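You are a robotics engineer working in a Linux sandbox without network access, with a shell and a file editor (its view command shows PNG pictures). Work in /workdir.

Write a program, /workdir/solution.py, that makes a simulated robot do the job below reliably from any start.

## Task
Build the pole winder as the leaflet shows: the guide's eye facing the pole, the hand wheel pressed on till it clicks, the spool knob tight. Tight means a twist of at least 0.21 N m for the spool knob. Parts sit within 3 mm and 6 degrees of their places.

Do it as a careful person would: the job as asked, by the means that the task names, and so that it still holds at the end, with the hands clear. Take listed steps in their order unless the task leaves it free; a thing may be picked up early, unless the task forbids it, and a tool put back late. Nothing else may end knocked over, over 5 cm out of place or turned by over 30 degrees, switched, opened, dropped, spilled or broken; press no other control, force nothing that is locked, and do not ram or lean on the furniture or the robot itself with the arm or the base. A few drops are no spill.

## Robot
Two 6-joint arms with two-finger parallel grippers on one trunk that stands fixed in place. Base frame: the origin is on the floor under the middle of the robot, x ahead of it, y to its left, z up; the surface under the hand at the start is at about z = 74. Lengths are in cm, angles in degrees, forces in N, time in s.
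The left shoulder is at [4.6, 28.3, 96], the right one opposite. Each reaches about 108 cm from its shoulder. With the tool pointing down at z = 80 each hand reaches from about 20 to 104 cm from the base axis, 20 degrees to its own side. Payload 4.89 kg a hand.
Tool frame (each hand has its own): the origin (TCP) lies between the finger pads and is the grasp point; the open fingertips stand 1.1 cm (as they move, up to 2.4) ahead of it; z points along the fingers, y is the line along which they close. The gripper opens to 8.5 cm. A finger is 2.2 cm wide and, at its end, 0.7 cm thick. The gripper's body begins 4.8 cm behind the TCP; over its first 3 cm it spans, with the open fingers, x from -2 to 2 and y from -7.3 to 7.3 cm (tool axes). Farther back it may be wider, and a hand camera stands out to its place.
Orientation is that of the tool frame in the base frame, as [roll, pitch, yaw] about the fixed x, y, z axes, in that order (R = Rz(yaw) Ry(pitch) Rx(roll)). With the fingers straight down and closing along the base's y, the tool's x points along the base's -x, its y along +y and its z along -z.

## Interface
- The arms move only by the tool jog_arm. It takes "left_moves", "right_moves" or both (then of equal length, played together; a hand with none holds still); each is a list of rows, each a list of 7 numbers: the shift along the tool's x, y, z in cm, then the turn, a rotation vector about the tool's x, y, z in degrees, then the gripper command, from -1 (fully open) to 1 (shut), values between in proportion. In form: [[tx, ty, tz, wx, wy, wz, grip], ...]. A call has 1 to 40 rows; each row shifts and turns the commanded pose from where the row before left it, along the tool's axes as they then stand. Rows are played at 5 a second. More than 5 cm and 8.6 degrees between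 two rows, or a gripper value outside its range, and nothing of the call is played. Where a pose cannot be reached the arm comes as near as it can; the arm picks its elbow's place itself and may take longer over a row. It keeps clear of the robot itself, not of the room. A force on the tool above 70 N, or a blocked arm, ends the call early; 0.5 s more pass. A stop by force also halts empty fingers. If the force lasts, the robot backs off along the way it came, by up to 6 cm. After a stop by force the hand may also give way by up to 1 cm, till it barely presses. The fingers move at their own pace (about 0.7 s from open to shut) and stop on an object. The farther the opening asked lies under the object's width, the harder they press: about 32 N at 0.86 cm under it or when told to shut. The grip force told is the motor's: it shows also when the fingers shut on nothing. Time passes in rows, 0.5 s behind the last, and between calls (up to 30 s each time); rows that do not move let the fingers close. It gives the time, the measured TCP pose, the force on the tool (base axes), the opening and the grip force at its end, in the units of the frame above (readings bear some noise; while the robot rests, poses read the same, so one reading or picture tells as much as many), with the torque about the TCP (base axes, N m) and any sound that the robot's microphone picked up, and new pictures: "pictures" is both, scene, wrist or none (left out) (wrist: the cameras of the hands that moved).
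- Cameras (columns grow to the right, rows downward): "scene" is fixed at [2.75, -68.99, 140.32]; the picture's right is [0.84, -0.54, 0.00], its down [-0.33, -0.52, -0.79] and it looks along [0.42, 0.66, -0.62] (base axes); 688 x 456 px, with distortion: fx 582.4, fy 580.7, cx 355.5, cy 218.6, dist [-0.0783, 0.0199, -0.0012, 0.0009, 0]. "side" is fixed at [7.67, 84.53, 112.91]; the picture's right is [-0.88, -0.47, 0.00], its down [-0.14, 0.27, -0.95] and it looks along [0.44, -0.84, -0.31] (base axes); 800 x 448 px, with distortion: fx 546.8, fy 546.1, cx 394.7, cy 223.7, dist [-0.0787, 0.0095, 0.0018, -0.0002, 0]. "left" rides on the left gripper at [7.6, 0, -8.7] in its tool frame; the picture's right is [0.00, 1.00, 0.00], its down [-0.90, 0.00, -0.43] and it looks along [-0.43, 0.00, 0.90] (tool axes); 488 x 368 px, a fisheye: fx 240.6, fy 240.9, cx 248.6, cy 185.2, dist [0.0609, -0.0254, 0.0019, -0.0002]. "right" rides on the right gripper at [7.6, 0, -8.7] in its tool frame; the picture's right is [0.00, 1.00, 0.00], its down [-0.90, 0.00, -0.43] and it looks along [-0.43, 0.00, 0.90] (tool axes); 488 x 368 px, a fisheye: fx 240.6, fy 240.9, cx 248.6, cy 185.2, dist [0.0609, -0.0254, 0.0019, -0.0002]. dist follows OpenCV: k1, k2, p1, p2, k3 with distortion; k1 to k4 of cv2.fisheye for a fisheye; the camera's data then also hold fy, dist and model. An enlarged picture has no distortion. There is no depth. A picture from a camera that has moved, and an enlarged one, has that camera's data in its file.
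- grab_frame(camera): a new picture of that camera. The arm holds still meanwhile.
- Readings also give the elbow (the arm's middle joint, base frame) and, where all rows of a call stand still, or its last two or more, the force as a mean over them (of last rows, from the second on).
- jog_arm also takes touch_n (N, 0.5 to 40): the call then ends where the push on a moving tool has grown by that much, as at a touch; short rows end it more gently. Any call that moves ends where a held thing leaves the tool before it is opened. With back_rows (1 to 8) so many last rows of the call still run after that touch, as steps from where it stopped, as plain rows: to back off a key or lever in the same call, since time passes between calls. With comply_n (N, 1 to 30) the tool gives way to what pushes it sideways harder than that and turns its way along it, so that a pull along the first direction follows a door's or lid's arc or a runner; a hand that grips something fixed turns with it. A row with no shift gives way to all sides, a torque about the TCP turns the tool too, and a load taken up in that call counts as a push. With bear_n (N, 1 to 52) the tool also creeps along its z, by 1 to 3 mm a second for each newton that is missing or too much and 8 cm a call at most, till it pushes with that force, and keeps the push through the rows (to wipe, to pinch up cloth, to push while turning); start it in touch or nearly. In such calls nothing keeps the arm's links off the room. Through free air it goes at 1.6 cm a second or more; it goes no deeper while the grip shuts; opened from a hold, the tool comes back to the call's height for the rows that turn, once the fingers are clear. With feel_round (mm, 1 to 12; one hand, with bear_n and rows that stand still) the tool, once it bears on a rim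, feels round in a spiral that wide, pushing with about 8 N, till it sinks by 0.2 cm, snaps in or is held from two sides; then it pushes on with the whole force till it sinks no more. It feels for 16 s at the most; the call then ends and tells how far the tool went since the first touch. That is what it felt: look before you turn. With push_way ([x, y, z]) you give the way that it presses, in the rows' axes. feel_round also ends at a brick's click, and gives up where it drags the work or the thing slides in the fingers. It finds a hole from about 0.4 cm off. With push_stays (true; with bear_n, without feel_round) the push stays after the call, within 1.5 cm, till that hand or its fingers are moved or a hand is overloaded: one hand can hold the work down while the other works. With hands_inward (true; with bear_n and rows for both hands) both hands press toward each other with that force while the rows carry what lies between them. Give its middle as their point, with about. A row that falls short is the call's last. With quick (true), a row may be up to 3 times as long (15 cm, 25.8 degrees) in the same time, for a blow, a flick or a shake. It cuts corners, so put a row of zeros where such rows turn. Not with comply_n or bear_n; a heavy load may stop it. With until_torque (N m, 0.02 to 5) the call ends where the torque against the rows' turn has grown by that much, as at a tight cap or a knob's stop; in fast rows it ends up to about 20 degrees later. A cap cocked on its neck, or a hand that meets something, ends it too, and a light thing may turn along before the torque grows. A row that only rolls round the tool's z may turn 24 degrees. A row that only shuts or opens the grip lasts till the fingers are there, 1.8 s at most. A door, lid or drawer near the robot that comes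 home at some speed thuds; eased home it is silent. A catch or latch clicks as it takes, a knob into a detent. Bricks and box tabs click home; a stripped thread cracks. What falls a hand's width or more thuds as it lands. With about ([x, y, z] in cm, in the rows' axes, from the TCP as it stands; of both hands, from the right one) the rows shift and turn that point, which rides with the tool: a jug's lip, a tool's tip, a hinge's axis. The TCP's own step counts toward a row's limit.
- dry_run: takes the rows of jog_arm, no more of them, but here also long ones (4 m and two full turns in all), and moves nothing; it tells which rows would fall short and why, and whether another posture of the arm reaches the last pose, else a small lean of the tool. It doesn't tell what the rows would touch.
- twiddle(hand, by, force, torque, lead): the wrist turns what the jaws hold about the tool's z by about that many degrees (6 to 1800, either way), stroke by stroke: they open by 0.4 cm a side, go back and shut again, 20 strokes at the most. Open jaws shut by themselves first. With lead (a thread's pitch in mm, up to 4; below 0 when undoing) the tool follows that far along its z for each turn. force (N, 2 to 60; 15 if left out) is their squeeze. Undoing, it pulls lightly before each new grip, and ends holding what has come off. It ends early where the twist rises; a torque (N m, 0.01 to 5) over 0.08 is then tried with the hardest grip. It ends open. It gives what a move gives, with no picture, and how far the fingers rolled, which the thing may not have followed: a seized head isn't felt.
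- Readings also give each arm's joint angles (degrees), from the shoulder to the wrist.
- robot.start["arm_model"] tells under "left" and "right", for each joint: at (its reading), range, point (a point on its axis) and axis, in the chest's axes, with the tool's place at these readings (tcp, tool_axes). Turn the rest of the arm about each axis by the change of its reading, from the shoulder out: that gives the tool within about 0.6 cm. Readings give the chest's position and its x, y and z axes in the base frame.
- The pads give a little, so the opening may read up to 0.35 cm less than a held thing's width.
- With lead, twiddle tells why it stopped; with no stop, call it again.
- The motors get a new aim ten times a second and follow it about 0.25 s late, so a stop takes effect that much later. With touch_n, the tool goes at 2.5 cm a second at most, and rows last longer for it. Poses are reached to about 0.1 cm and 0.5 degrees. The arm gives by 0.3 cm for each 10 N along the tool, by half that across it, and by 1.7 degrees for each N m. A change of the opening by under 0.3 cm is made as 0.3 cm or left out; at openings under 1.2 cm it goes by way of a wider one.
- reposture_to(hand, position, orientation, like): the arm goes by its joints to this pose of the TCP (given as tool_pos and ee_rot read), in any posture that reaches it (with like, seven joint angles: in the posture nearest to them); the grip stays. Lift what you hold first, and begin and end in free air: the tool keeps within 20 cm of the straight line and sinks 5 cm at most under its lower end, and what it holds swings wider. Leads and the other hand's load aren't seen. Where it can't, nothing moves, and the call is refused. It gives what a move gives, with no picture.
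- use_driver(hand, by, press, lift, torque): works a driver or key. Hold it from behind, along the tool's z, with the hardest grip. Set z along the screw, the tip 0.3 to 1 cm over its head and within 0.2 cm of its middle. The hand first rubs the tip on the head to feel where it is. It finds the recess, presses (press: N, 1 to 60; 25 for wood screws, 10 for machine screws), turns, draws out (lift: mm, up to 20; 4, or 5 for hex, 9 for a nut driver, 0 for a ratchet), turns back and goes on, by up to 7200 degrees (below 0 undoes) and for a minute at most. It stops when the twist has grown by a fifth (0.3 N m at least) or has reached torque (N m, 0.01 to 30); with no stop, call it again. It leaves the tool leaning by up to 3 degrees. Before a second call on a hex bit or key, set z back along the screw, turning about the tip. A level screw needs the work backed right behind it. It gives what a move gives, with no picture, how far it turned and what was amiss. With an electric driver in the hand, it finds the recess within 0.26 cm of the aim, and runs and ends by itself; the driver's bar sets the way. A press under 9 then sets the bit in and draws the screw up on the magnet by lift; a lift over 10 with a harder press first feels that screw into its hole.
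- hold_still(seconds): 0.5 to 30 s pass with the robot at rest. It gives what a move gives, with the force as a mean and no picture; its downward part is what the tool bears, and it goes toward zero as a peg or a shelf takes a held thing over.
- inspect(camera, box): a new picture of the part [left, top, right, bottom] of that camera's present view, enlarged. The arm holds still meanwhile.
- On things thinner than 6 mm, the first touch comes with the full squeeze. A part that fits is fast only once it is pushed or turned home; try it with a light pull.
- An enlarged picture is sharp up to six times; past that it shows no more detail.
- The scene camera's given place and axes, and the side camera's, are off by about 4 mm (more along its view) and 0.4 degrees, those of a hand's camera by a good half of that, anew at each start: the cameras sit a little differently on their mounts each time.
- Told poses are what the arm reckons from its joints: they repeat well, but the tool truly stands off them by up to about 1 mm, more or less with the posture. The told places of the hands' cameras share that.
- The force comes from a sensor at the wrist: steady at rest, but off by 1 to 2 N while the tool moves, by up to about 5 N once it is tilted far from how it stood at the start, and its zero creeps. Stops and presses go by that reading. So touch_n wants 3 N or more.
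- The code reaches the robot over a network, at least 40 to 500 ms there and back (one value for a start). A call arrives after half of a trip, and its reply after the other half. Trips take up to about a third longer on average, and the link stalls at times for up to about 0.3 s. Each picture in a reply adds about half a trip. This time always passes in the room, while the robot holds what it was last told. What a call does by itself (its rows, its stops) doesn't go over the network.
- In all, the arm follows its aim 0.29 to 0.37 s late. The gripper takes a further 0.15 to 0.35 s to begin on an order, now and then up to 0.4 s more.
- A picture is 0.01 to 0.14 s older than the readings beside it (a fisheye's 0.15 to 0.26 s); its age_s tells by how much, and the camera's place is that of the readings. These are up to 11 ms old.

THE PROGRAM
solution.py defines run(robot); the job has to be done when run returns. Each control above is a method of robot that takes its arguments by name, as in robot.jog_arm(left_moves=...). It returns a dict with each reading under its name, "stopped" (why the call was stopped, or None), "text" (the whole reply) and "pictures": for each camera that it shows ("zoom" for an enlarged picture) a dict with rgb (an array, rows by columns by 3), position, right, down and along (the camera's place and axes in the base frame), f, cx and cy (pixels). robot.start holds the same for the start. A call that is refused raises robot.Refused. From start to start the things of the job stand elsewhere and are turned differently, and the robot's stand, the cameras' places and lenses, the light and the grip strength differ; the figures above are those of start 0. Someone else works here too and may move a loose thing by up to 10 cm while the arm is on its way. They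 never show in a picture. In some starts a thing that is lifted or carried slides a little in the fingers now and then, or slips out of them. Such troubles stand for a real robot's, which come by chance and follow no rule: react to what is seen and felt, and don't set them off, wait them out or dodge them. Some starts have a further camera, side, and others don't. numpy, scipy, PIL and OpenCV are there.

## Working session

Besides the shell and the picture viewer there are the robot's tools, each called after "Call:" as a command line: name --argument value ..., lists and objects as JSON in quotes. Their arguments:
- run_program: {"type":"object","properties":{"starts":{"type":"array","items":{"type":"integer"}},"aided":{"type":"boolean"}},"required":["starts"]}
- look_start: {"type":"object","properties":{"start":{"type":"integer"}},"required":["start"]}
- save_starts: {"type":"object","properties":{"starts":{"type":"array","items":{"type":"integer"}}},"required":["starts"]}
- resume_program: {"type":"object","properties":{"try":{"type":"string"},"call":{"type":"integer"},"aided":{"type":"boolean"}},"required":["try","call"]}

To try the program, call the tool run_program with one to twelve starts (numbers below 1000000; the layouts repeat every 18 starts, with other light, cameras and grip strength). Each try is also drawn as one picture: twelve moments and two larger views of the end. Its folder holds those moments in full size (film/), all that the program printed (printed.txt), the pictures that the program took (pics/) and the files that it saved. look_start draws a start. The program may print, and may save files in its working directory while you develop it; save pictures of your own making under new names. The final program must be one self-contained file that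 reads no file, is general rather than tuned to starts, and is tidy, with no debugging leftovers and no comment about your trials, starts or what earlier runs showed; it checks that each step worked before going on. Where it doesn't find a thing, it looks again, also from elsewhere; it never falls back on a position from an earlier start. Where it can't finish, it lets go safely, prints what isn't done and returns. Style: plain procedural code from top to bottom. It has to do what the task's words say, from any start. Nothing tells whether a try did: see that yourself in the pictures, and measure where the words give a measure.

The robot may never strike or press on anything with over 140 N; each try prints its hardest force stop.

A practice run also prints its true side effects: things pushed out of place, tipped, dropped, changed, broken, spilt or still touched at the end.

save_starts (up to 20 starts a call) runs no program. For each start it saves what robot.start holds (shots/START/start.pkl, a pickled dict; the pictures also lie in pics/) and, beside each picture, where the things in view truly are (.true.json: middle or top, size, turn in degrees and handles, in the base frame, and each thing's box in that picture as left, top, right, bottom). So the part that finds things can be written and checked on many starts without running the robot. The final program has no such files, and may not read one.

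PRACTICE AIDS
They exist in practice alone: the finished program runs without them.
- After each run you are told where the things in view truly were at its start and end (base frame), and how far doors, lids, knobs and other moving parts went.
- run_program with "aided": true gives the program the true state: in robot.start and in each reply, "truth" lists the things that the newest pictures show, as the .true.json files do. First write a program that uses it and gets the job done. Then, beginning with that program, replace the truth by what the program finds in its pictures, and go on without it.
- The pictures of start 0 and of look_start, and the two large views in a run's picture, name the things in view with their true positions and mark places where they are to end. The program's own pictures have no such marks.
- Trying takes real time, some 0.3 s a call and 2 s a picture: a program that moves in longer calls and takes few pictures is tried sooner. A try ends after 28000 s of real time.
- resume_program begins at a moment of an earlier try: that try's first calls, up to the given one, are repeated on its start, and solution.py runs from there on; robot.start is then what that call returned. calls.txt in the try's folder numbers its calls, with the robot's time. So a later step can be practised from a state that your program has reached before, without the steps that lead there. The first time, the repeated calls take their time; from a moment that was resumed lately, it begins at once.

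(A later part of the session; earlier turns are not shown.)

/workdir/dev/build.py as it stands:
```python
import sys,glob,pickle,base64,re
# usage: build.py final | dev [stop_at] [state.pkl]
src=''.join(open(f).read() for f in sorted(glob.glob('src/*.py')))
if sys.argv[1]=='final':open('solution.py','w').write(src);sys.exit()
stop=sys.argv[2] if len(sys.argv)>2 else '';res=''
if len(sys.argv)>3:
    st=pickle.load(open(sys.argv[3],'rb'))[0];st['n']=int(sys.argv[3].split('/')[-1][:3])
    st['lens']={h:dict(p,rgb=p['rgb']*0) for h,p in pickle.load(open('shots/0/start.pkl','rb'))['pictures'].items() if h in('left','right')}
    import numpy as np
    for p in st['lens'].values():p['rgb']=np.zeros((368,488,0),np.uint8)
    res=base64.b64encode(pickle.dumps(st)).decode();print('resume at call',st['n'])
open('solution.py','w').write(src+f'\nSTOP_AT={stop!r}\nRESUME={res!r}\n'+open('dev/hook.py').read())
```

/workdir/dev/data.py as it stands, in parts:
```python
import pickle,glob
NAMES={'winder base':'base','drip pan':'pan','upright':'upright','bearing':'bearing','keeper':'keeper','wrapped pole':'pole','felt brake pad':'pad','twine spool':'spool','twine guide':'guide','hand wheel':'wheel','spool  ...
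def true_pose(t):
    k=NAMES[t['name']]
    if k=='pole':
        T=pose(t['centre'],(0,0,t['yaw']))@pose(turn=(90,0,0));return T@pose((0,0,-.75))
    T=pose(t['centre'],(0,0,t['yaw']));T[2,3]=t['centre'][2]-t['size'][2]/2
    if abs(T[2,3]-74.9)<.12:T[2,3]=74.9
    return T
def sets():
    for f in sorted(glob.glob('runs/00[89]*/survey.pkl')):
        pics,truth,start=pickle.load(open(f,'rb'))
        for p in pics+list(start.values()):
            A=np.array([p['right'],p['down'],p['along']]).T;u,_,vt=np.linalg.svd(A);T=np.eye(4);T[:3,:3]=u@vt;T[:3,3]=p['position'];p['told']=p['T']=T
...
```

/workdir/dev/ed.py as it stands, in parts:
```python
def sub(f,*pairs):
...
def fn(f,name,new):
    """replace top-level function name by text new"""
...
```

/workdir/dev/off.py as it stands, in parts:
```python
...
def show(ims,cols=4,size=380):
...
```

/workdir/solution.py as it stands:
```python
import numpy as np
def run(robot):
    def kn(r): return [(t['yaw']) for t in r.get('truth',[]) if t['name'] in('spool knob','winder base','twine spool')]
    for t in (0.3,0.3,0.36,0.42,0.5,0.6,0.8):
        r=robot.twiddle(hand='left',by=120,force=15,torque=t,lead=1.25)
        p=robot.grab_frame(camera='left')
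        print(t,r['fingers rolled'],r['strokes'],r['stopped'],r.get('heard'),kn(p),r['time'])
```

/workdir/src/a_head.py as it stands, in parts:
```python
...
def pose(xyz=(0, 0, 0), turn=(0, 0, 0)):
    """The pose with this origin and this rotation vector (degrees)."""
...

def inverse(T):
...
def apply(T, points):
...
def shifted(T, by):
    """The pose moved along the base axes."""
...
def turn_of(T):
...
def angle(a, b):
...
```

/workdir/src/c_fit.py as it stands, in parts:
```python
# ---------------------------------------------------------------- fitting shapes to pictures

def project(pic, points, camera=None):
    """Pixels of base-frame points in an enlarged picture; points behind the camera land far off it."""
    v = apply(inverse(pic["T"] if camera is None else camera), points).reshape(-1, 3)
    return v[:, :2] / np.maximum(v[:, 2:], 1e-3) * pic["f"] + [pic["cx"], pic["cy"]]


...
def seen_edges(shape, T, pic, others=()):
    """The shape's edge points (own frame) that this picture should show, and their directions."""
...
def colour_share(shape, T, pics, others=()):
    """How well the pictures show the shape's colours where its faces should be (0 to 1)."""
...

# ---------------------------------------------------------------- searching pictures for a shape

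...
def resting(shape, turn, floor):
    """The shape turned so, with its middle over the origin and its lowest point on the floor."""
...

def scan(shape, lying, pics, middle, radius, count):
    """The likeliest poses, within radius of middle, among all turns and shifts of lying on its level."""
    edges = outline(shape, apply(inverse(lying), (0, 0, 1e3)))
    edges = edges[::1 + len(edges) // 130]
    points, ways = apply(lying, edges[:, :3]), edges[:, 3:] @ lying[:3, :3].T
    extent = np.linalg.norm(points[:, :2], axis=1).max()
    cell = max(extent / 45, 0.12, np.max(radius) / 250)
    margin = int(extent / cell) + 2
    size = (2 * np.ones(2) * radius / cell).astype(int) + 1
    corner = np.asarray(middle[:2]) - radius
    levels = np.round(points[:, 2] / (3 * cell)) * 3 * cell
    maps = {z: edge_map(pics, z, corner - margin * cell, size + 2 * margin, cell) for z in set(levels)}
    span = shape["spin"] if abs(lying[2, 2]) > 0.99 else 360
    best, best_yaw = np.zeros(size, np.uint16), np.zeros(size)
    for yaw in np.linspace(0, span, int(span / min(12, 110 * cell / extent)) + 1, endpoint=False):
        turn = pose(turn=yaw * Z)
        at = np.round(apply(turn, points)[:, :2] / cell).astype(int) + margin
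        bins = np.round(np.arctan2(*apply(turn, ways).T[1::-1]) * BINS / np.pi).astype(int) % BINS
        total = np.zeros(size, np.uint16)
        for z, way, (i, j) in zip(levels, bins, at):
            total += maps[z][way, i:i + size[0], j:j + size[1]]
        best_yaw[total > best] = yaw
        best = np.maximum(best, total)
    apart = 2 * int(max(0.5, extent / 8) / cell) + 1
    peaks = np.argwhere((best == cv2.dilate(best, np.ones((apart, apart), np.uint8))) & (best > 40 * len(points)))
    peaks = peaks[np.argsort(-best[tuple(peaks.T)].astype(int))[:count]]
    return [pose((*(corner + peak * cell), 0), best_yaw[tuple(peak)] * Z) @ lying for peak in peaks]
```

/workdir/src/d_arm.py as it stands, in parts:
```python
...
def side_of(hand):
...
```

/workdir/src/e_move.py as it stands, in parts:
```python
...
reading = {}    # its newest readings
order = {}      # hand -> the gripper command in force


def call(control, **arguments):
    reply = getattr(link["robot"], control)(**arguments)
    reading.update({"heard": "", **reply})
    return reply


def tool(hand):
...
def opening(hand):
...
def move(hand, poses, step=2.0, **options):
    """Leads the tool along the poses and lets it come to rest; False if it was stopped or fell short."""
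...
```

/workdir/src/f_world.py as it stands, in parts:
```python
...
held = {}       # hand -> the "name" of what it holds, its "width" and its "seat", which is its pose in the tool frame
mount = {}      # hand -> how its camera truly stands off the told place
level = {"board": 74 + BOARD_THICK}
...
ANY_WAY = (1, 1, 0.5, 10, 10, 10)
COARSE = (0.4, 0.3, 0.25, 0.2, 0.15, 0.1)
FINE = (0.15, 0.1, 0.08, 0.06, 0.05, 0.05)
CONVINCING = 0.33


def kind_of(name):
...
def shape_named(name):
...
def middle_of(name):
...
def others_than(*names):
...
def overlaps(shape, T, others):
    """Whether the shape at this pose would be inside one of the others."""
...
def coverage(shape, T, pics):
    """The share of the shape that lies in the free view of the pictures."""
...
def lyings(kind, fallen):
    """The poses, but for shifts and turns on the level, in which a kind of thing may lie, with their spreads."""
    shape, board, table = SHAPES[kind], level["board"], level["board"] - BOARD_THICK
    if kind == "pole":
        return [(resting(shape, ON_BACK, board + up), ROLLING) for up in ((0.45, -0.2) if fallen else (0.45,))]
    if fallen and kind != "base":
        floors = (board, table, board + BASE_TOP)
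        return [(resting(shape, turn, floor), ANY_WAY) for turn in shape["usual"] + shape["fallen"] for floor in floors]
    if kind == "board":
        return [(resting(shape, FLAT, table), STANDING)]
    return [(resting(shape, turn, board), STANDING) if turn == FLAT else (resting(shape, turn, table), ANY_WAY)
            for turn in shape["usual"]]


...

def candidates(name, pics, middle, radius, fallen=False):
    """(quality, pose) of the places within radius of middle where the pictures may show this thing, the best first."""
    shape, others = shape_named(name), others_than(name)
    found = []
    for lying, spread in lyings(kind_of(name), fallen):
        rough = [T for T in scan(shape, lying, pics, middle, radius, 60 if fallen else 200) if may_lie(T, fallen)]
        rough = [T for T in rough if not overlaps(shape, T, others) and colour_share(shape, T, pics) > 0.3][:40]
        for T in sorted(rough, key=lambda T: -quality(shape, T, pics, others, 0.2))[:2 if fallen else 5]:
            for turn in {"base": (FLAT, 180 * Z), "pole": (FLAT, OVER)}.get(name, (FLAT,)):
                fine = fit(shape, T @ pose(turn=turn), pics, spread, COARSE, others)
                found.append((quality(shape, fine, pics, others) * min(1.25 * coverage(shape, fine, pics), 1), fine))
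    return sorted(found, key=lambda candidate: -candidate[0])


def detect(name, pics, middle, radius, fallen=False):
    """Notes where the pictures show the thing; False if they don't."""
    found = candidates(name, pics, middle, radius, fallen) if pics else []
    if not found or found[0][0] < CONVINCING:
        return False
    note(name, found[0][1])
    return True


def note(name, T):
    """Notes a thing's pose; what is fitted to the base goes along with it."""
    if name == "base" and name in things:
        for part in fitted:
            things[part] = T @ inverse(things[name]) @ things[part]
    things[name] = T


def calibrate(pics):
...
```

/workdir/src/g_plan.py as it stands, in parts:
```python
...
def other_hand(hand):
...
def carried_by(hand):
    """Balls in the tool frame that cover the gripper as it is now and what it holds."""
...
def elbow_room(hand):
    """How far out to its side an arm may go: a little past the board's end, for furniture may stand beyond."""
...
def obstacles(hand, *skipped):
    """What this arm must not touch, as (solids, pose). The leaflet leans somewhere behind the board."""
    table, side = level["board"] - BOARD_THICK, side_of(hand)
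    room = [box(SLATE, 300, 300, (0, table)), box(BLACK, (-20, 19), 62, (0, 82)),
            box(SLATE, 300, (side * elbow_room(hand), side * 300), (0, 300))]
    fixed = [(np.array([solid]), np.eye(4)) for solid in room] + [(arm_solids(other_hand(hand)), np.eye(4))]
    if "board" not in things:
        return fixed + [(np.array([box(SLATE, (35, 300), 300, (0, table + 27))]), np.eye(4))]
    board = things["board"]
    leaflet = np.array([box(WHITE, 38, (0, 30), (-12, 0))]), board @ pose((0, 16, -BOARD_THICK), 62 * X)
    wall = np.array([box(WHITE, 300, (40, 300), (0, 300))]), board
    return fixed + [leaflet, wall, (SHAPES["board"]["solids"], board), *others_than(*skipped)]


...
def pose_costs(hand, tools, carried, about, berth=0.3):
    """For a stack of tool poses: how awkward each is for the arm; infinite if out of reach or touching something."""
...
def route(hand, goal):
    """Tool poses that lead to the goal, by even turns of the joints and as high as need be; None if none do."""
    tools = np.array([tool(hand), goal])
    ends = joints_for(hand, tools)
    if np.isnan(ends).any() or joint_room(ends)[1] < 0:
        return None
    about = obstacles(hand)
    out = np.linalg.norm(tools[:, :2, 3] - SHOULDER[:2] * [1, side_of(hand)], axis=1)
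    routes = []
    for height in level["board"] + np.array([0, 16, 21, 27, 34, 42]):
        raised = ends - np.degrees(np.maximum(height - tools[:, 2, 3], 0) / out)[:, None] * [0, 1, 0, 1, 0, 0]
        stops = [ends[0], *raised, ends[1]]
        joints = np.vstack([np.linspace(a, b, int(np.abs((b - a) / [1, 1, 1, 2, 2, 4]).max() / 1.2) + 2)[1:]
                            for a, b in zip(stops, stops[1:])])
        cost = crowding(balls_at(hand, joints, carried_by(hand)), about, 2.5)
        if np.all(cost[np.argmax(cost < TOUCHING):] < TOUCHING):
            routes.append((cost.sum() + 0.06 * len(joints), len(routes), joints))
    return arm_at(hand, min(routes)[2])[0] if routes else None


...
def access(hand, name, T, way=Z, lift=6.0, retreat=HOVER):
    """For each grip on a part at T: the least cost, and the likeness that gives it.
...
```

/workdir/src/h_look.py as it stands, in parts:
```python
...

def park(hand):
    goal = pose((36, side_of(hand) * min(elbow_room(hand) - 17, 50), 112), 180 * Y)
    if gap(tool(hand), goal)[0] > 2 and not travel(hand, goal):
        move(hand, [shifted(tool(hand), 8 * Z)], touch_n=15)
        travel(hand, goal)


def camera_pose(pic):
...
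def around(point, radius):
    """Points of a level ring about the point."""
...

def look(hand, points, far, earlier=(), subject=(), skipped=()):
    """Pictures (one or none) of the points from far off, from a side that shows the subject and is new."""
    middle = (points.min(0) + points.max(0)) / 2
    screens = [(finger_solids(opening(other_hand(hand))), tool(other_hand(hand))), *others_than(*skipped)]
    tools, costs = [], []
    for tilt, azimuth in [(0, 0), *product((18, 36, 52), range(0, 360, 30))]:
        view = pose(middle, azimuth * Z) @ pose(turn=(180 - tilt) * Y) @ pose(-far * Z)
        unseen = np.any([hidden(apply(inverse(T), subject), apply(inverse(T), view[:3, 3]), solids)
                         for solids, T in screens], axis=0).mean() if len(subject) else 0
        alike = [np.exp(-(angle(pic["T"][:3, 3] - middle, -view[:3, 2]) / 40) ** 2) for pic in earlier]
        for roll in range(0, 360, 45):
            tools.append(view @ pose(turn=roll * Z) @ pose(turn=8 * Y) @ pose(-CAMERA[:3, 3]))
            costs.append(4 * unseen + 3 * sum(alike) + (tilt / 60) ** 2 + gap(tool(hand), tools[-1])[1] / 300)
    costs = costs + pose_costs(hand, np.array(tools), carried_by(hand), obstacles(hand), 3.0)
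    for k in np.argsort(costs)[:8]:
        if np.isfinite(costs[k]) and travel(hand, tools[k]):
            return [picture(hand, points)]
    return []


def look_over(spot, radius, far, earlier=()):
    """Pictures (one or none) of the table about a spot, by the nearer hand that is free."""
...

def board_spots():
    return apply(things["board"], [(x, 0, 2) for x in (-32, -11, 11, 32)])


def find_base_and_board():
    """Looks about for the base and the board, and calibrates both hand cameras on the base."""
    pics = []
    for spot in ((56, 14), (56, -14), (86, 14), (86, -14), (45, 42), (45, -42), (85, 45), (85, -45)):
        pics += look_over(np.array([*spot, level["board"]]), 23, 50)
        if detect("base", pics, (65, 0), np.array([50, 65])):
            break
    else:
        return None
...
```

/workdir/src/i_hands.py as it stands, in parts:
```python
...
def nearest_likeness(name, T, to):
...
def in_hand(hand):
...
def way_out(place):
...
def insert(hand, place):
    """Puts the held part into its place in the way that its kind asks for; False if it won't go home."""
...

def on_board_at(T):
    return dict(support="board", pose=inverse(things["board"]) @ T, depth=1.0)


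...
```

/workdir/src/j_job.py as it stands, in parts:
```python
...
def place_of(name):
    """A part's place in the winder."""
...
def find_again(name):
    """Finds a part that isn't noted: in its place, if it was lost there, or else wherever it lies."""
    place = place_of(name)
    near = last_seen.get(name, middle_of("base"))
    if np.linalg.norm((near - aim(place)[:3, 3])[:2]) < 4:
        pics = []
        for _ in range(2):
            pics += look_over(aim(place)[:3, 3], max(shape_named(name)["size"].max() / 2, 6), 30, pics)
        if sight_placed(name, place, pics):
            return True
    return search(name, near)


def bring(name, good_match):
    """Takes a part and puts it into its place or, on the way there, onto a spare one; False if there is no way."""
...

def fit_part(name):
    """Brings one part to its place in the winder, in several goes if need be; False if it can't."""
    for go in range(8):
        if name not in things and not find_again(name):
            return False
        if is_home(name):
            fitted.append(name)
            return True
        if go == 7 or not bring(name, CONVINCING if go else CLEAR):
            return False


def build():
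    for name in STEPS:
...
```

```bash
cd /workdir && cat > /tmp/e.py <<'EOF'
import sys;sys.path.insert(0,'dev')
from ed import *
# fitting
sub('c','def scan(shape, lying, pics, middle, radius, count):','def scan(shape, lying, pics, middle, radius):',
'"""The likeliest poses, within radius of middle, among all turns and shifts of lying on its level."""','"""Likely poses within radius of middle, the best first, among all turns and shifts of lying on its level."""',
'''    peaks = peaks[np.argsort(-best[tuple(peaks.T)].astype(int))[:count]]
    return [pose((*(corner + peak * cell), 0), best_yaw[tuple(peak)] * Z) @ lying for peak in peaks]
''','''    for peak in peaks[np.argsort(-best[tuple(peaks.T)].astype(int))]:
        yield pose((*(corner + peak * cell), 0), best_yaw[tuple(peak)] * Z) @ lying
''','''# ---------------------------------------------------------------- searching pictures''','''def best_fit(shape, starts, pics, spread, others, pivot=None):
    """The best of the fits from these starts, and its quality; the first start is preferred among equals."""
    fits = [fit(shape, T, pics, spread, COARSE + FINE, others, pivot) for T in starts]
    matches = [quality(shape, T, pics, others) for T in fits]
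    k = np.argmax(matches + 0.03 * np.eye(len(fits))[0])
    return fits[k], matches[k]


# ---------------------------------------------------------------- searching pictures''',
'''# ---------------------------------------------------------------- fitting shapes to pictures
''','''# ---------------------------------------------------------------- fitting shapes to pictures

COARSE = (0.4, 0.3, 0.25, 0.2, 0.15, 0.1)       # how far (cm) the rounds of a fit look for edges
FINE = (0.15, 0.1, 0.08, 0.06, 0.05, 0.05)
FAINT, CONVINCING, CLEAR = 0.2, 0.35, 0.5       # grades of the quality of a match

''')
sub('e','''order = {}      # hand -> the gripper command in force
''','''order = {}      # hand -> the gripper command in force
sounds = []     # what the microphone has picked up
''','''    reading.update({"heard": "", **reply})
''','''    reading.update(reply)
    sounds.extend(reply.get("heard", "").replace(",", " ").split())
''')
sub('f','''COARSE = (0.4, 0.3, 0.25, 0.2, 0.15, 0.1)
FINE = (0.15, 0.1, 0.08, 0.06, 0.05, 0.05)
CONVINCING = 0.33
''','','''mount = {} ''','''last_seen = {}  # name -> where a part was when it got out of sight
mount = {} ''','''    if kind == "board":
        return [(resting(shape, FLAT, table), STANDING)]
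''','')
fn('f','may_lie','''
def may_lie(name, T, fallen):
    """Whether a thing may be found so: as laid out, all is on the board, and askew only on the board's edge."""
    if name == "board":
        return on_board(T, middle_of("base"), -4)
    if fallen or "board" not in things:
        return True
    board, flat = things["board"], np.abs(T[2, :3]).max() > 0.99
    return on_board(board, T[:3, 3], 3) and (flat or not on_board(board, T[:3, 3], -2.5))
''')
fn('f','on_board','''
def on_board(board, point, margin):
    return np.all(np.abs((point - board[:3, 3]) @ board[:3, :2]) < SHAPES["board"]["size"][:2] / 2 + margin)
''')
fn('f','candidates','''
def candidates(name, pics, middle, radius, fallen=False):
    """(quality, pose) of the places within radius of middle where the pictures may show this thing, the best first."""
    shape, others = shape_named(name), others_than(name, *(fitted if name == "base" else ()))
    found = []
    for lying, spread in lyings(kind_of(name), fallen) if pics else ():
        rough = (T for T in scan(shape, lying, pics, middle, radius) if may_lie(name, T, fallen))
        rough = islice(rough, 60 if fallen else 200)
        rough = islice((T for T in rough if colour_share(shape, T, pics) > 0.3 and not overlaps(shape, T, others)), 40)
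        for T in sorted(rough, key=lambda T: -quality(shape, T, pics, others, 0.2))[:2 if fallen else 5]:
            for turn in {"base": (FLAT, 180 * Z), "pole": (FLAT, OVER)}.get(name, (FLAT,)):
                fine = fit(shape, T @ pose(turn=turn), pics, spread, COARSE, others)
                if name != "base" or not fitted or gap(things[name], fine)[1] < 90:
                    found.append((quality(shape, fine, pics, others) * min(1.25 * coverage(shape, fine, pics), 1), fine))
    return sorted(found, key=lambda candidate: -candidate[0])
''')
fn('f','detect','')
# planning
sub('g','''box(BLACK, (-20, 19), 62, (0, 82)),
''','''box(BLACK, (-20, 19), 62, (0, 82)), box(BLACK, (-20, 11), 12, (0, 170)),
''','''    for height in level["board"] + np.array([0, 16, 21, 27, 34, 42]):''','''    for height in level["board"] + np.array([16, 21, 27, 34, 42, 0]):''',
'''        if np.all(cost[np.argmax(cost < TOUCHING):] < TOUCHING):
''','''        if np.all(cost[np.argmax(cost < TOUCHING):] < TOUCHING) and not (routes and height == level["board"]):
''')
fn('h','park','''
def park(hand):
    goal = pose((36, side_of(hand) * min(elbow_room(hand) - 17, 50), 112), 180 * Y)
    if gap(tool(hand), goal)[0] > 2 and not travel(hand, goal) and tool(hand)[2, 3] < 108:
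        move(hand, [shifted(tool(hand), 8 * Z)], touch_n=15)
        travel(hand, goal)
''')
sub('h','def look(hand, points, far, earlier=(), subject=(), skipped=()):','def look(hand, points, far, earlier=(), subject=()):',
'*others_than(*skipped)]','*others_than()]',
'''    costs = costs + pose_costs(hand, np.array(tools), carried_by(hand), obstacles(hand), 3.0)
''','''    unknown = [] if len(subject) else [(np.array([box(SLATE, (25, 300), 300, (0, level["board"] + 12))]), np.eye(4))]
    costs = costs + pose_costs(hand, np.array(tools), carried_by(hand), obstacles(hand) + unknown, 3.0)
''','''def board_spots():''','''def detect(name, pics, middle, radius, fallen=False):
    """Notes where the pictures show a thing, after a closer look if they aren't clear; False if they don't show it."""
    shape, checked = shape_named(name), []
    for match, T in candidates(name, pics, middle, radius, fallen):
        spot = apply(T, shape["middle"])
        if FAINT < match < CLEAR and len(checked) < 3 and all(np.linalg.norm(spot - other) > 3 for other in checked):
            checked.append(spot)
            close = look_over(spot, shape["size"].max() / 2 + 3, 32)
            match, T = [*candidates(name, close, spot, 3, fallen), (0, T)][0]
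            match += CLEAR - CONVINCING - 0.05
        if match >= CLEAR:
            note(name, T)
            return True
    return False


def board_spots():''')
fn('h','find_base_and_board','''
def find_board(pics):
    """Looks about the base for the board, adding to the pictures; False if it doesn't show."""
    for x, y in ((28, 0), (-28, 0), (36, 12), (-36, 12), (36, -12), (-36, -12)):
        pics += look_over(apply(things["base"], (x, y, 0)), 23, 50)
        found = candidates("board", pics, middle_of("base"), 40) if x < 0 else []
        if found and found[0][0] > CLEAR:
            break
    if not found or found[0][0] < FAINT:
        return False
    board = found[0][1]
    things["board"] = board if board[:2, 1] @ board[:2, 3] > 0 else board @ pose(turn=180 * Z)
    return True


def find_base_and_board():
    """Looks about for the base and the board and calibrates both hand cameras on the base; gives the pictures."""
    pics = []
    for spot in ((56, 14), (56, -14), (86, 14), (86, -14), (45, 42), (45, -42), (85, 45), (85, -45)):
        pics += look_over(np.array([*spot, level["board"]]), 23, 50)
        if detect("base", pics, (65, 0), np.array([50, 65])):
            break
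    if "base" not in things or not find_board(pics):
        return None
    close = []
    for hand in HANDS:
        park(other_hand(hand))
        own = []
        for _ in range(4):
            own += look(hand, around(apply(things["base"], BASE_TOP * Z), 14.5), 36, own)
        close += own
    calibrate(close)
    for pic in pics:
        pic["T"] = pic["told"] @ mount[pic["hand"]]
    things["board"][2, 3] = level["board"]
    things["board"] = fit(SHAPES["board"], things["board"], pics, STANDING, COARSE)
    return pics + close
''')
fn('i','is_at','''
def offset(name, place):
    """How far a part stands out of its place, how far beside it, and by how many degrees it is turned."""
    T, goal = things[name], aim(place)
    x, y, z = (T - goal)[:3, 3] @ things[place["support"]][:3, :3]
    return z, np.hypot(x, y), gap(T, goal)[1] if shape_named(name)["spin"] else angle(T[:3, 2], goal[:3, 2])
''')
fn('j','is_home','''
def state_of(name):
    """Whether a part is "home", "part way" in, "loose" or, if it isn't noted, "unseen"."""
    if name not in things:
        return "unseen"
    place = place_of(name)
    things[name] = nearest_likeness(name, things[name], aim(place))
    out, beside, turn = offset(name, place)
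    if np.hypot(out, beside) < 0.3 and turn < 5:
        return "home"
    return "part way" if -1 < out < place["depth"] and beside < 0.6 else "loose"
''')
fn('j','fit_part','''
def fit_part(name):
    """Brings one part to its place in the winder, in several goes if need be; False if it can't."""
    for go in range(8):
        if state_of(name) in ("unseen", "part way") and not find_again(name):
            return False
        if state_of(name) == "home":
            fitted.append(name)
            return True
        stuck = name in ("wheel", "knob") and state_of(name) == "part way"
        if stuck or go == 7 or not bring(name, CONVINCING if go else CLEAR):
            return False
''')
sub('j','''"""Finds a part that isn't noted: in its place, if it was lost there, or else wherever it lies."""''','''"""Looks for a part afresh: in its place, if it was last seen there, or else wherever it lies."""''')
EOF
python /tmp/e.py
cat > dev/hook.py <<'EOF'

# ================= dev hook
import pickle as _pk, time as _time, os as _os, traceback as _tb
np.set_printoptions(precision=2,suppress=True,linewidth=200)
_D=dict(n=0,truth={},first={},depth=0,img=0)
_LOG=open('log.txt','w')
def log(*a):
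    print('%3d %5.0f'%(_D['n'],reading.get('time',0)),*a,file=_LOG,flush=True)
_call=call
def call(control,**k):
    r=_call(control,**k);_D['n']+=1
    if r.get('truth'):_D['truth']=r['truth']
    if control!='inspect':
        h='left' if 'left_moves' in k or k.get('hand')=='left' else 'right'
        opt={a:b for a,b in k.items() if not a.endswith('_moves') and a not in('push_way','hand')}
        F=np.array(r[h+'_wrist_force'])
        extra=[x for x in r if not x.startswith(('left_','right_','chest','hardest press','stops so','stopped in')) and 'joints allow' not in x and x not in('time','stopped','text','pictures','truth')]
        st=(r['stopped'] or '').split('; the commanded')[0].replace('the force on the tool changed by as much as was asked','touch').replace('stopped in row ','').replace(' (%s hand)'%h,'')
        if (st and not(st.endswith('touch') and k.get('touch_n')==8)) or extra or np.linalg.norm(F)>22 or 'bear_n' in k or control!='jog_arm':
            log('   .',h[0],control if control!='jog_arm' else '',*opt.values(),'F',F.round(0),'w',r[h+'_width'],st,{x[-24:]:r[x] for x in extra} or '')
    return r
def draw(tag,pics,items):
    for j,p in enumerate(pics):
        im=np.ascontiguousarray(p['rgb'][...,::-1]).copy()
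        for (sh,T,oth),col in zip(items,[(0,255,0),(255,0,255),(0,255,255)]):
            pts,_=seen_edges(sh,T,p,oth)
            if len(pts):
                for u in project(p,apply(T,pts)):cv2.circle(im,(int(u[0]*8),int(u[1]*8)),7,col,-1,cv2.LINE_AA,3)
        _os.makedirs('dbg',exist_ok=True);cv2.imwrite('dbg/%03d_%s_%d.jpg'%(_D['n'],tag.replace(' ',''),j),im,[1,90])
def d6(A,B):
    D=inverse(A)@B;return np.r_[D[:3,3],turn_of(D)]
def lean(pics):return [{k:v for k,v in p.items() if k not in('slopes','soft','edges')} for p in pics]
def keep(tag,*x):
    _os.makedirs('dbg',exist_ok=True);_pk.dump((dict(things=dict(things),fitted=list(fitted),held={h:dict(v) for h,v in held.items()},mount=dict(mount),level=dict(level),order=dict(order),last_seen=dict(last_seen),reading={k:v for k,v in reading.items() if k not in('pictures','truth')}),*x),open('dbg/%03d_%s.pkl'%(_D['n'],tag.replace(' ','')),'wb'))
_picture=picture
def picture(hand,points):
    p=_picture(hand,points);_D['last']=p;return p
_candidates=candidates
def candidates(name,pics,middle,radius,fallen=False):
    t=_time.process_time();c=_candidates(name,pics,middle,radius,fallen)
    if c:
        m=apply(c[0][1],shape_named(name)['middle']);rival=[q for q,T in c if np.linalg.norm(apply(T,shape_named(name)['middle'])-m)>2]
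        log('cand',name,'q %.2f/%.2f'%(c[0][0],rival[0] if rival else 0),m.round(1),'r',radius,'tilt %.0f'%angle(c[0][1][:3,2],Z),'fallen' if fallen else '','%.0fs'%(_time.process_time()-t))
    else:log('cand',name,'nothing')
    if not c or c[0][0]<CONVINCING:
        _D['img']+=1
        if _D['img']<6:keep('cand'+name,lean(pics),middle,radius,fallen)
    return c
_calibrate=calibrate
def calibrate(pics):
    q=_calibrate(pics);log('calibrate %.2f'%q,len(pics),level['board'].round(2),*[d6(np.eye(4),mount[h]) for h in HANDS]);return q
_last_look=last_look
def last_look(hand,name):
    was=things[name];q=_last_look(hand,name);p=[_D['last']];sh=shape_named(name)
    log('  last_look q %.2f'%q,d6(was,things[name]));draw('look'+name,p,[(sh,things[name],others_than(name))]);return q
_best_fit=best_fit
def best_fit(*a):
    T,q=_best_fit(*a);_D['q']=q;return T,q
_refit=refit
def refit(name,pics,spread,screens=(),starts=()):
    was=things[name];sh=shape_named(name);o=others_than(name)+list(screens)
    if not screens:keep('refit'+name,lean(pics))
    ok=_refit(name,pics,spread,screens,starts);d=d6(was,things[name])
    if not screens or _D['q']<.55 or abs(d[:3]).max()>.15 or abs(d[3:]).max()>.8:log('  refit',name,'' if ok else 'NO','q %.2f'%_D['q'],d)
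    if not screens:draw('placed'+name,pics,[(sh,things[name],o)])
    return ok
_sight_held=sight_held
def sight_held(hand,pics):
    was=held[hand]['seat'];name=held[hand]['name'];sh=shape_named(name);keep('sight'+name,hand,lean(pics))
    _sight_held(hand,pics);D=held[hand]['seat']@inverse(was);support=place_of(name)['support']
    log('  sight q %.2f'%_D['q'],len(pics),'slip',np.r_[D[[0,1,2],3],turn_of(D)[1]],'w',opening(hand))
    draw('sight'+name,pics,[(sh,in_hand(hand),others_than()),(shape_named(support),things[support],others_than(support)+[(sh['solids'],in_hand(hand))])])
_slide_in=slide_in
def slide_in(hand,goal,way,*a,**k):
    ok=_slide_in(hand,goal,way,*a,**k);log('  slide_in',ok,d6(goal,in_hand(hand)) if hand in held else '');return ok
_plan_carry=plan_carry
def plan_carry(name,*a):
    t=_time.process_time();p=_plan_carry(name,*a)
    log('PLAN',name,p and (p['hand'],'w',float(p['width']),'cost %.1f'%p['cost'],'tilt %.0f'%angle((things[name]@p['take']@p['grip'])[:3,2],-Z),'SPARE' if 'spare' in p else ''),'%.0fs'%(_time.process_time()-t));return p
_travel=travel
def travel(hand,goal):
    n=_D['n'];ok=_travel(hand,goal)
    if not ok:log('  travel failed' if n!=_D['n'] else '  no route',hand,goal[:3,3].round(0))
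    return ok
_holds=holds
def holds(hand,width):
    ok=_holds(hand,width)
    if not ok:log('   NOT holding',opening(hand),reading[hand+'_gripper_force'])
    return ok
_close_on=close_on
def close_on(hand,grasp,width,*a,**k):
    ok=_close_on(hand,grasp,width,*a,**k)
    if not ok or not fitted:log('  close_on',ok,'w',opening(hand),reading[hand+'_gripper_force'])
    return ok
_tpe=tell_pole_ends
def tell_pole_ends():
    was=things['pole'];global quality;_q=quality;qs=[]
    def quality(*a,**k):qs.append(_q(*a,**k));return qs[-1]
    _tpe();quality=_q;log('  pole ends',np.array(qs),'FLIPPED' if was[:3,2]@things['pole'][:3,2]<0 else '')
_search=search
def search(name,near):
    log('SEARCH',name,near);return _search(name,near)
_put_aside=put_aside
def put_aside(hand):
    log('PUT ASIDE');keep('aside',hand);return _put_aside(hand)
_steady=steady
def steady(hand,name):
    ok=_steady(hand,name)
    if not ok:log('STEADY failed');keep('steady',hand)
    return ok
_fit_part=fit_part
def fit_part(name):
    if name in fitted:return True
    keep('step'+name)
    if name==STOP_AT:return False
    ok=_fit_part(name);log('DONE' if ok else 'FAILED',name,np.round(offset(name,place_of(name)),2) if name in things else '');return ok
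_run=run
def run(robot):
    global build
    try:
        if RESUME:
            st=_pk.loads(__import__('base64').b64decode(RESUME));_D['n']=st['n']
            things.update(st['things']);fitted.extend(st['fitted']);held.update(st['held']);mount.update(st['mount']);level.update(st['level']);order.update(st['order']);last_seen.update(st.get('last_seen',{}))
            link['robot']=robot;reading.update(st['reading']);call('hold_still',seconds=.5)
            robot.start.setdefault('pictures',{}).update(st['lens'])
            build()
        else:_run(robot)
        log('END',len(fitted))
    except Exception:
        log(_tb.format_exc());print(_tb.format_exc()[-600:])
EOF
cat dev/t_plan.py dev/layouts.py; python dev/build.py dev && python -m pyflakes solution.py 2>&1 | head
```

```text
import time,sys
for f in 'src/a_head src/b_shapes src/c_fit src/d_arm src/e_move src/f_world src/g_plan src/j_job dev/data dev/layouts'.split(): exec(open(f'{f}.py').read().split('\ndef run(')[0])
np.set_printoptions(precision=1,suppress=True,linewidth=200)
def load(s):
    things.clear();L=full_layout(s)
    for t in L:
        k=NAMES[t['name']]
        if k=='leaflet':continue
        T=true_pose(t)
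        if k=='board':
            T[2,3]=74.9
            if T[:2,1]@T[:2,3]<0:T=T@pose(turn=180*Z)
        if k in('pad','knob') and T[2,3]<74.75:
            B=[b for b in L if NAMES[b['name']]=='board'][0];a=pose(turn=B['yaw']*Z)[:3,0];a=a if a[1]<0 else -a
            T=pose(np.array(t['centre']),a*(25 if k=='pad' else 40))@pose(-SHAPES[k]['middle'])
        if k in('upright','bearing','keeper'):k+=' 2' if k+' 1' in things else ' 1'
        things[k]=T
if __name__=='__main__':
  for s in map(int,sys.argv[1:]):
    load(s);t0=time.time();out=f'{s}:'
    for name in STEPS:
        sup,G,depth=seat_of(name);way=G[:3,2] if name=='wheel' else Z
        hands=HANDS if name!='wheel' else ['left' if np.cross(G[:3,3],way)[2]>0 else 'right']
        for k in range(2):
            p=plan_carry(name,G,way,depth,hands)
            if not p:out+=f' {name[:3]} NONE!';break
            E=p.get('spare',G)
            tl=lambda T:angle(T[:3,2],-Z)
            out+=' %s%s %s%.1f'%(name[:3],'*' if 'spare' in p else '',p['hand'][0].upper(),p['cost'])
            a,b=tl(things[name]@p['take']@p['grip']),tl(E@p['put']@p['grip'])
            if a+b>1:out+='/%.0f,%.0f'%(a,b)
            things[name]=E
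            if 'spare' not in p:break
        things[name]=G
    print(out,'%.0fs'%(time.time()-t0),flush=True)
import json,glob
def layout(s):
    d={}
    for f in glob.glob(f'shots/{s}/pics/*.true.json')+glob.glob(f'shots/{s}/*.true.json'):
        j=json.load(open(f)); j=j if isinstance(j,list) else j.get('things',j)
        for t in j:d[(t['name'],tuple(t['centre']))]=t
    return list(d.values())
import pickle,os
def full_layout(s):
    if os.path.exists(f'dev/lay/{s}.pkl'):return pickle.load(open(f'dev/lay/{s}.pkl','rb'))
    L=layout(s)
    for f in glob.glob('runs/00[89]*/survey.pkl'):
        if int(f.split('start')[1].split('/')[0])%18==s:L=pickle.load(open(f,'rb'))[1]
    g=lambda n:[t for t in L if NAMES[t['name']]==n]
    p=g('pan')[0];P=pose(p['centre'],(0,0,p['yaw']))
    if P[0,1]<0:P=P@pose(turn=(0,0,180))
    if not g('board'):L.append(dict(name='winder board',centre=[*apply(P,(-3.5,-11.5,0))[:2],74.45],size=[86,30,.9],yaw=np.degrees(np.arctan2(P[1,0],P[0,0]))))
    os.makedirs('dev/lay',exist_ok=True);pickle.dump(L,open(f'dev/lay/{s}.pkl','wb'));return L
python3.13: No module named pyflakes
```

```bash
cd /workdir && cat dev/data.py | cut -c1-220 | tail -8; cat > /tmp/e.py <<'EOF'
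import sys;sys.path.insert(0,'dev')
from ed import *
sub('dev/t_plan.py','src/g_plan src/j_job','src/g_plan src/h_look src/i_hands src/j_job',
"sup,G,depth=seat_of(name);way=G[:3,2] if name=='wheel' else Z","pl=place_of(name);G=aim(pl,LET_FALL.get(name,0));depth=pl['depth'];way=way_out(pl);parkall()",
"            things[name]=E\n","""            if name=='wheel' and 'spare' not in p:
                settool(p['hand'],aim(pl,depth+STAND_OFF)@p['put']@p['grip'],5.5);things.pop(name)
                c,_=access(other_hand(p['hand']),'pole',things['pole'],lift=0,retreat=RETREAT);out+=' steady %.1f'%c.min();parkall()
            things[name]=E
""","        things[name]=G\n","        things[name]=aim(pl)\n","def load(s):","""def settool(h,T,w=8.5):
    reading[h+'_tool_pos']=T[:3,3];reading[h+'_ee_rot']=Rotation.from_matrix(T[:3,:3]).as_euler('xyz',degrees=True);reading[h+'_width']=w
def parkall():
    for h in HANDS:settool(h,pose((36, side_of(h) * min(elbow_room(h) - 17, 50), 112), 180 * Y))
def load(s):""")
EOF
python /tmp/e.py; (python dev/t_plan.py 0 1 2 3 4 5 6 7 8 > /tmp/p1.txt 2>&1 &) ; python dev/t_plan.py 9 10 11 12 13 14 15 16 17 > /tmp/p2.txt 2>&1; sleep 20; cat /tmp/p1.txt /tmp/p2.txt | python -c "
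import sys,re
for l in sys.stdin:
    it=re.findall(r'(\w{3}\*?) (NONE!|[LR][\d.]+\S*)',l);print(l.split(':')[0],' '.join(a+' '+b for a,b in it if '*' in a or 'NONE' in b or float(b[1:].split('/')[0])>3.7),re.findall('steady \S+',l),l.split()[-1])"
```

```text
    if abs(T[2,3]-74.9)<.12:T[2,3]=74.9
    return T
def sets():
    for f in sorted(glob.glob('runs/00[89]*/survey.pkl')):
        pics,truth,start=pickle.load(open(f,'rb'))
        for p in pics+list(start.values()):
            A=np.array([p['right'],p['down'],p['along']]).T;u,_,vt=np.linalg.svd(A);T=np.eye(4);T[:3,:3]=u@vt;T[:3,3]=p['position'];p['told']=p['T']=T
        yield f.split('/')[1],pics,truth,start
0  ['steady 0.0'] 49s
1  ['steady 0.0'] 37s
2 bea R8.5/45,45 kee R4.4/30,30 whe* R4.4 ['steady 0.0'] 72s
3 kno* L3.2/15,15 ['steady 0.0'] 45s
4 kee L4.2/30,30 ['steady 0.0'] 42s
5 bea L5.1/30,30 kee* R4.2 whe R3.8/45,47 ['steady 0.0'] 46s
6 kee L5.1/30,30 kno* L4.0/15,15 ['steady 0.0'] 55s
7 bea L6.6/30,30 kee* R3.6 ['steady 0.0'] 42s
8 kee* R4.4 kno* L4.0/15,15 ['steady 0.0'] 66s
9 bea R5.7/30,30 kee R4.1/30,30 kno* L8.5/23,60 ['steady 0.0'] 79s
10  ['steady 0.0'] 40s
11  ['steady 0.0'] 43s
12 kee R4.9/30,30 ['steady 0.0'] 44s
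13  ['steady 0.0'] 42s
14 kee L3.9/15,15 ['steady 0.0'] 43s
15 kee L4.8/30,30 ['steady 0.0'] 41s
16 upr* R1.1 bea* R2.4 kee* R4.4 whe* R4.9/15,15 whe L3.8/45,47 kno* L11.0/20,60 ['steady 0.4'] 100s
17 bea R6.5/30,30 whe* R4.1 kno* L3.3/15,15 ['steady 0.0'] 61s<string>:4: SyntaxWarning: invalid escape sequence '\S'
```

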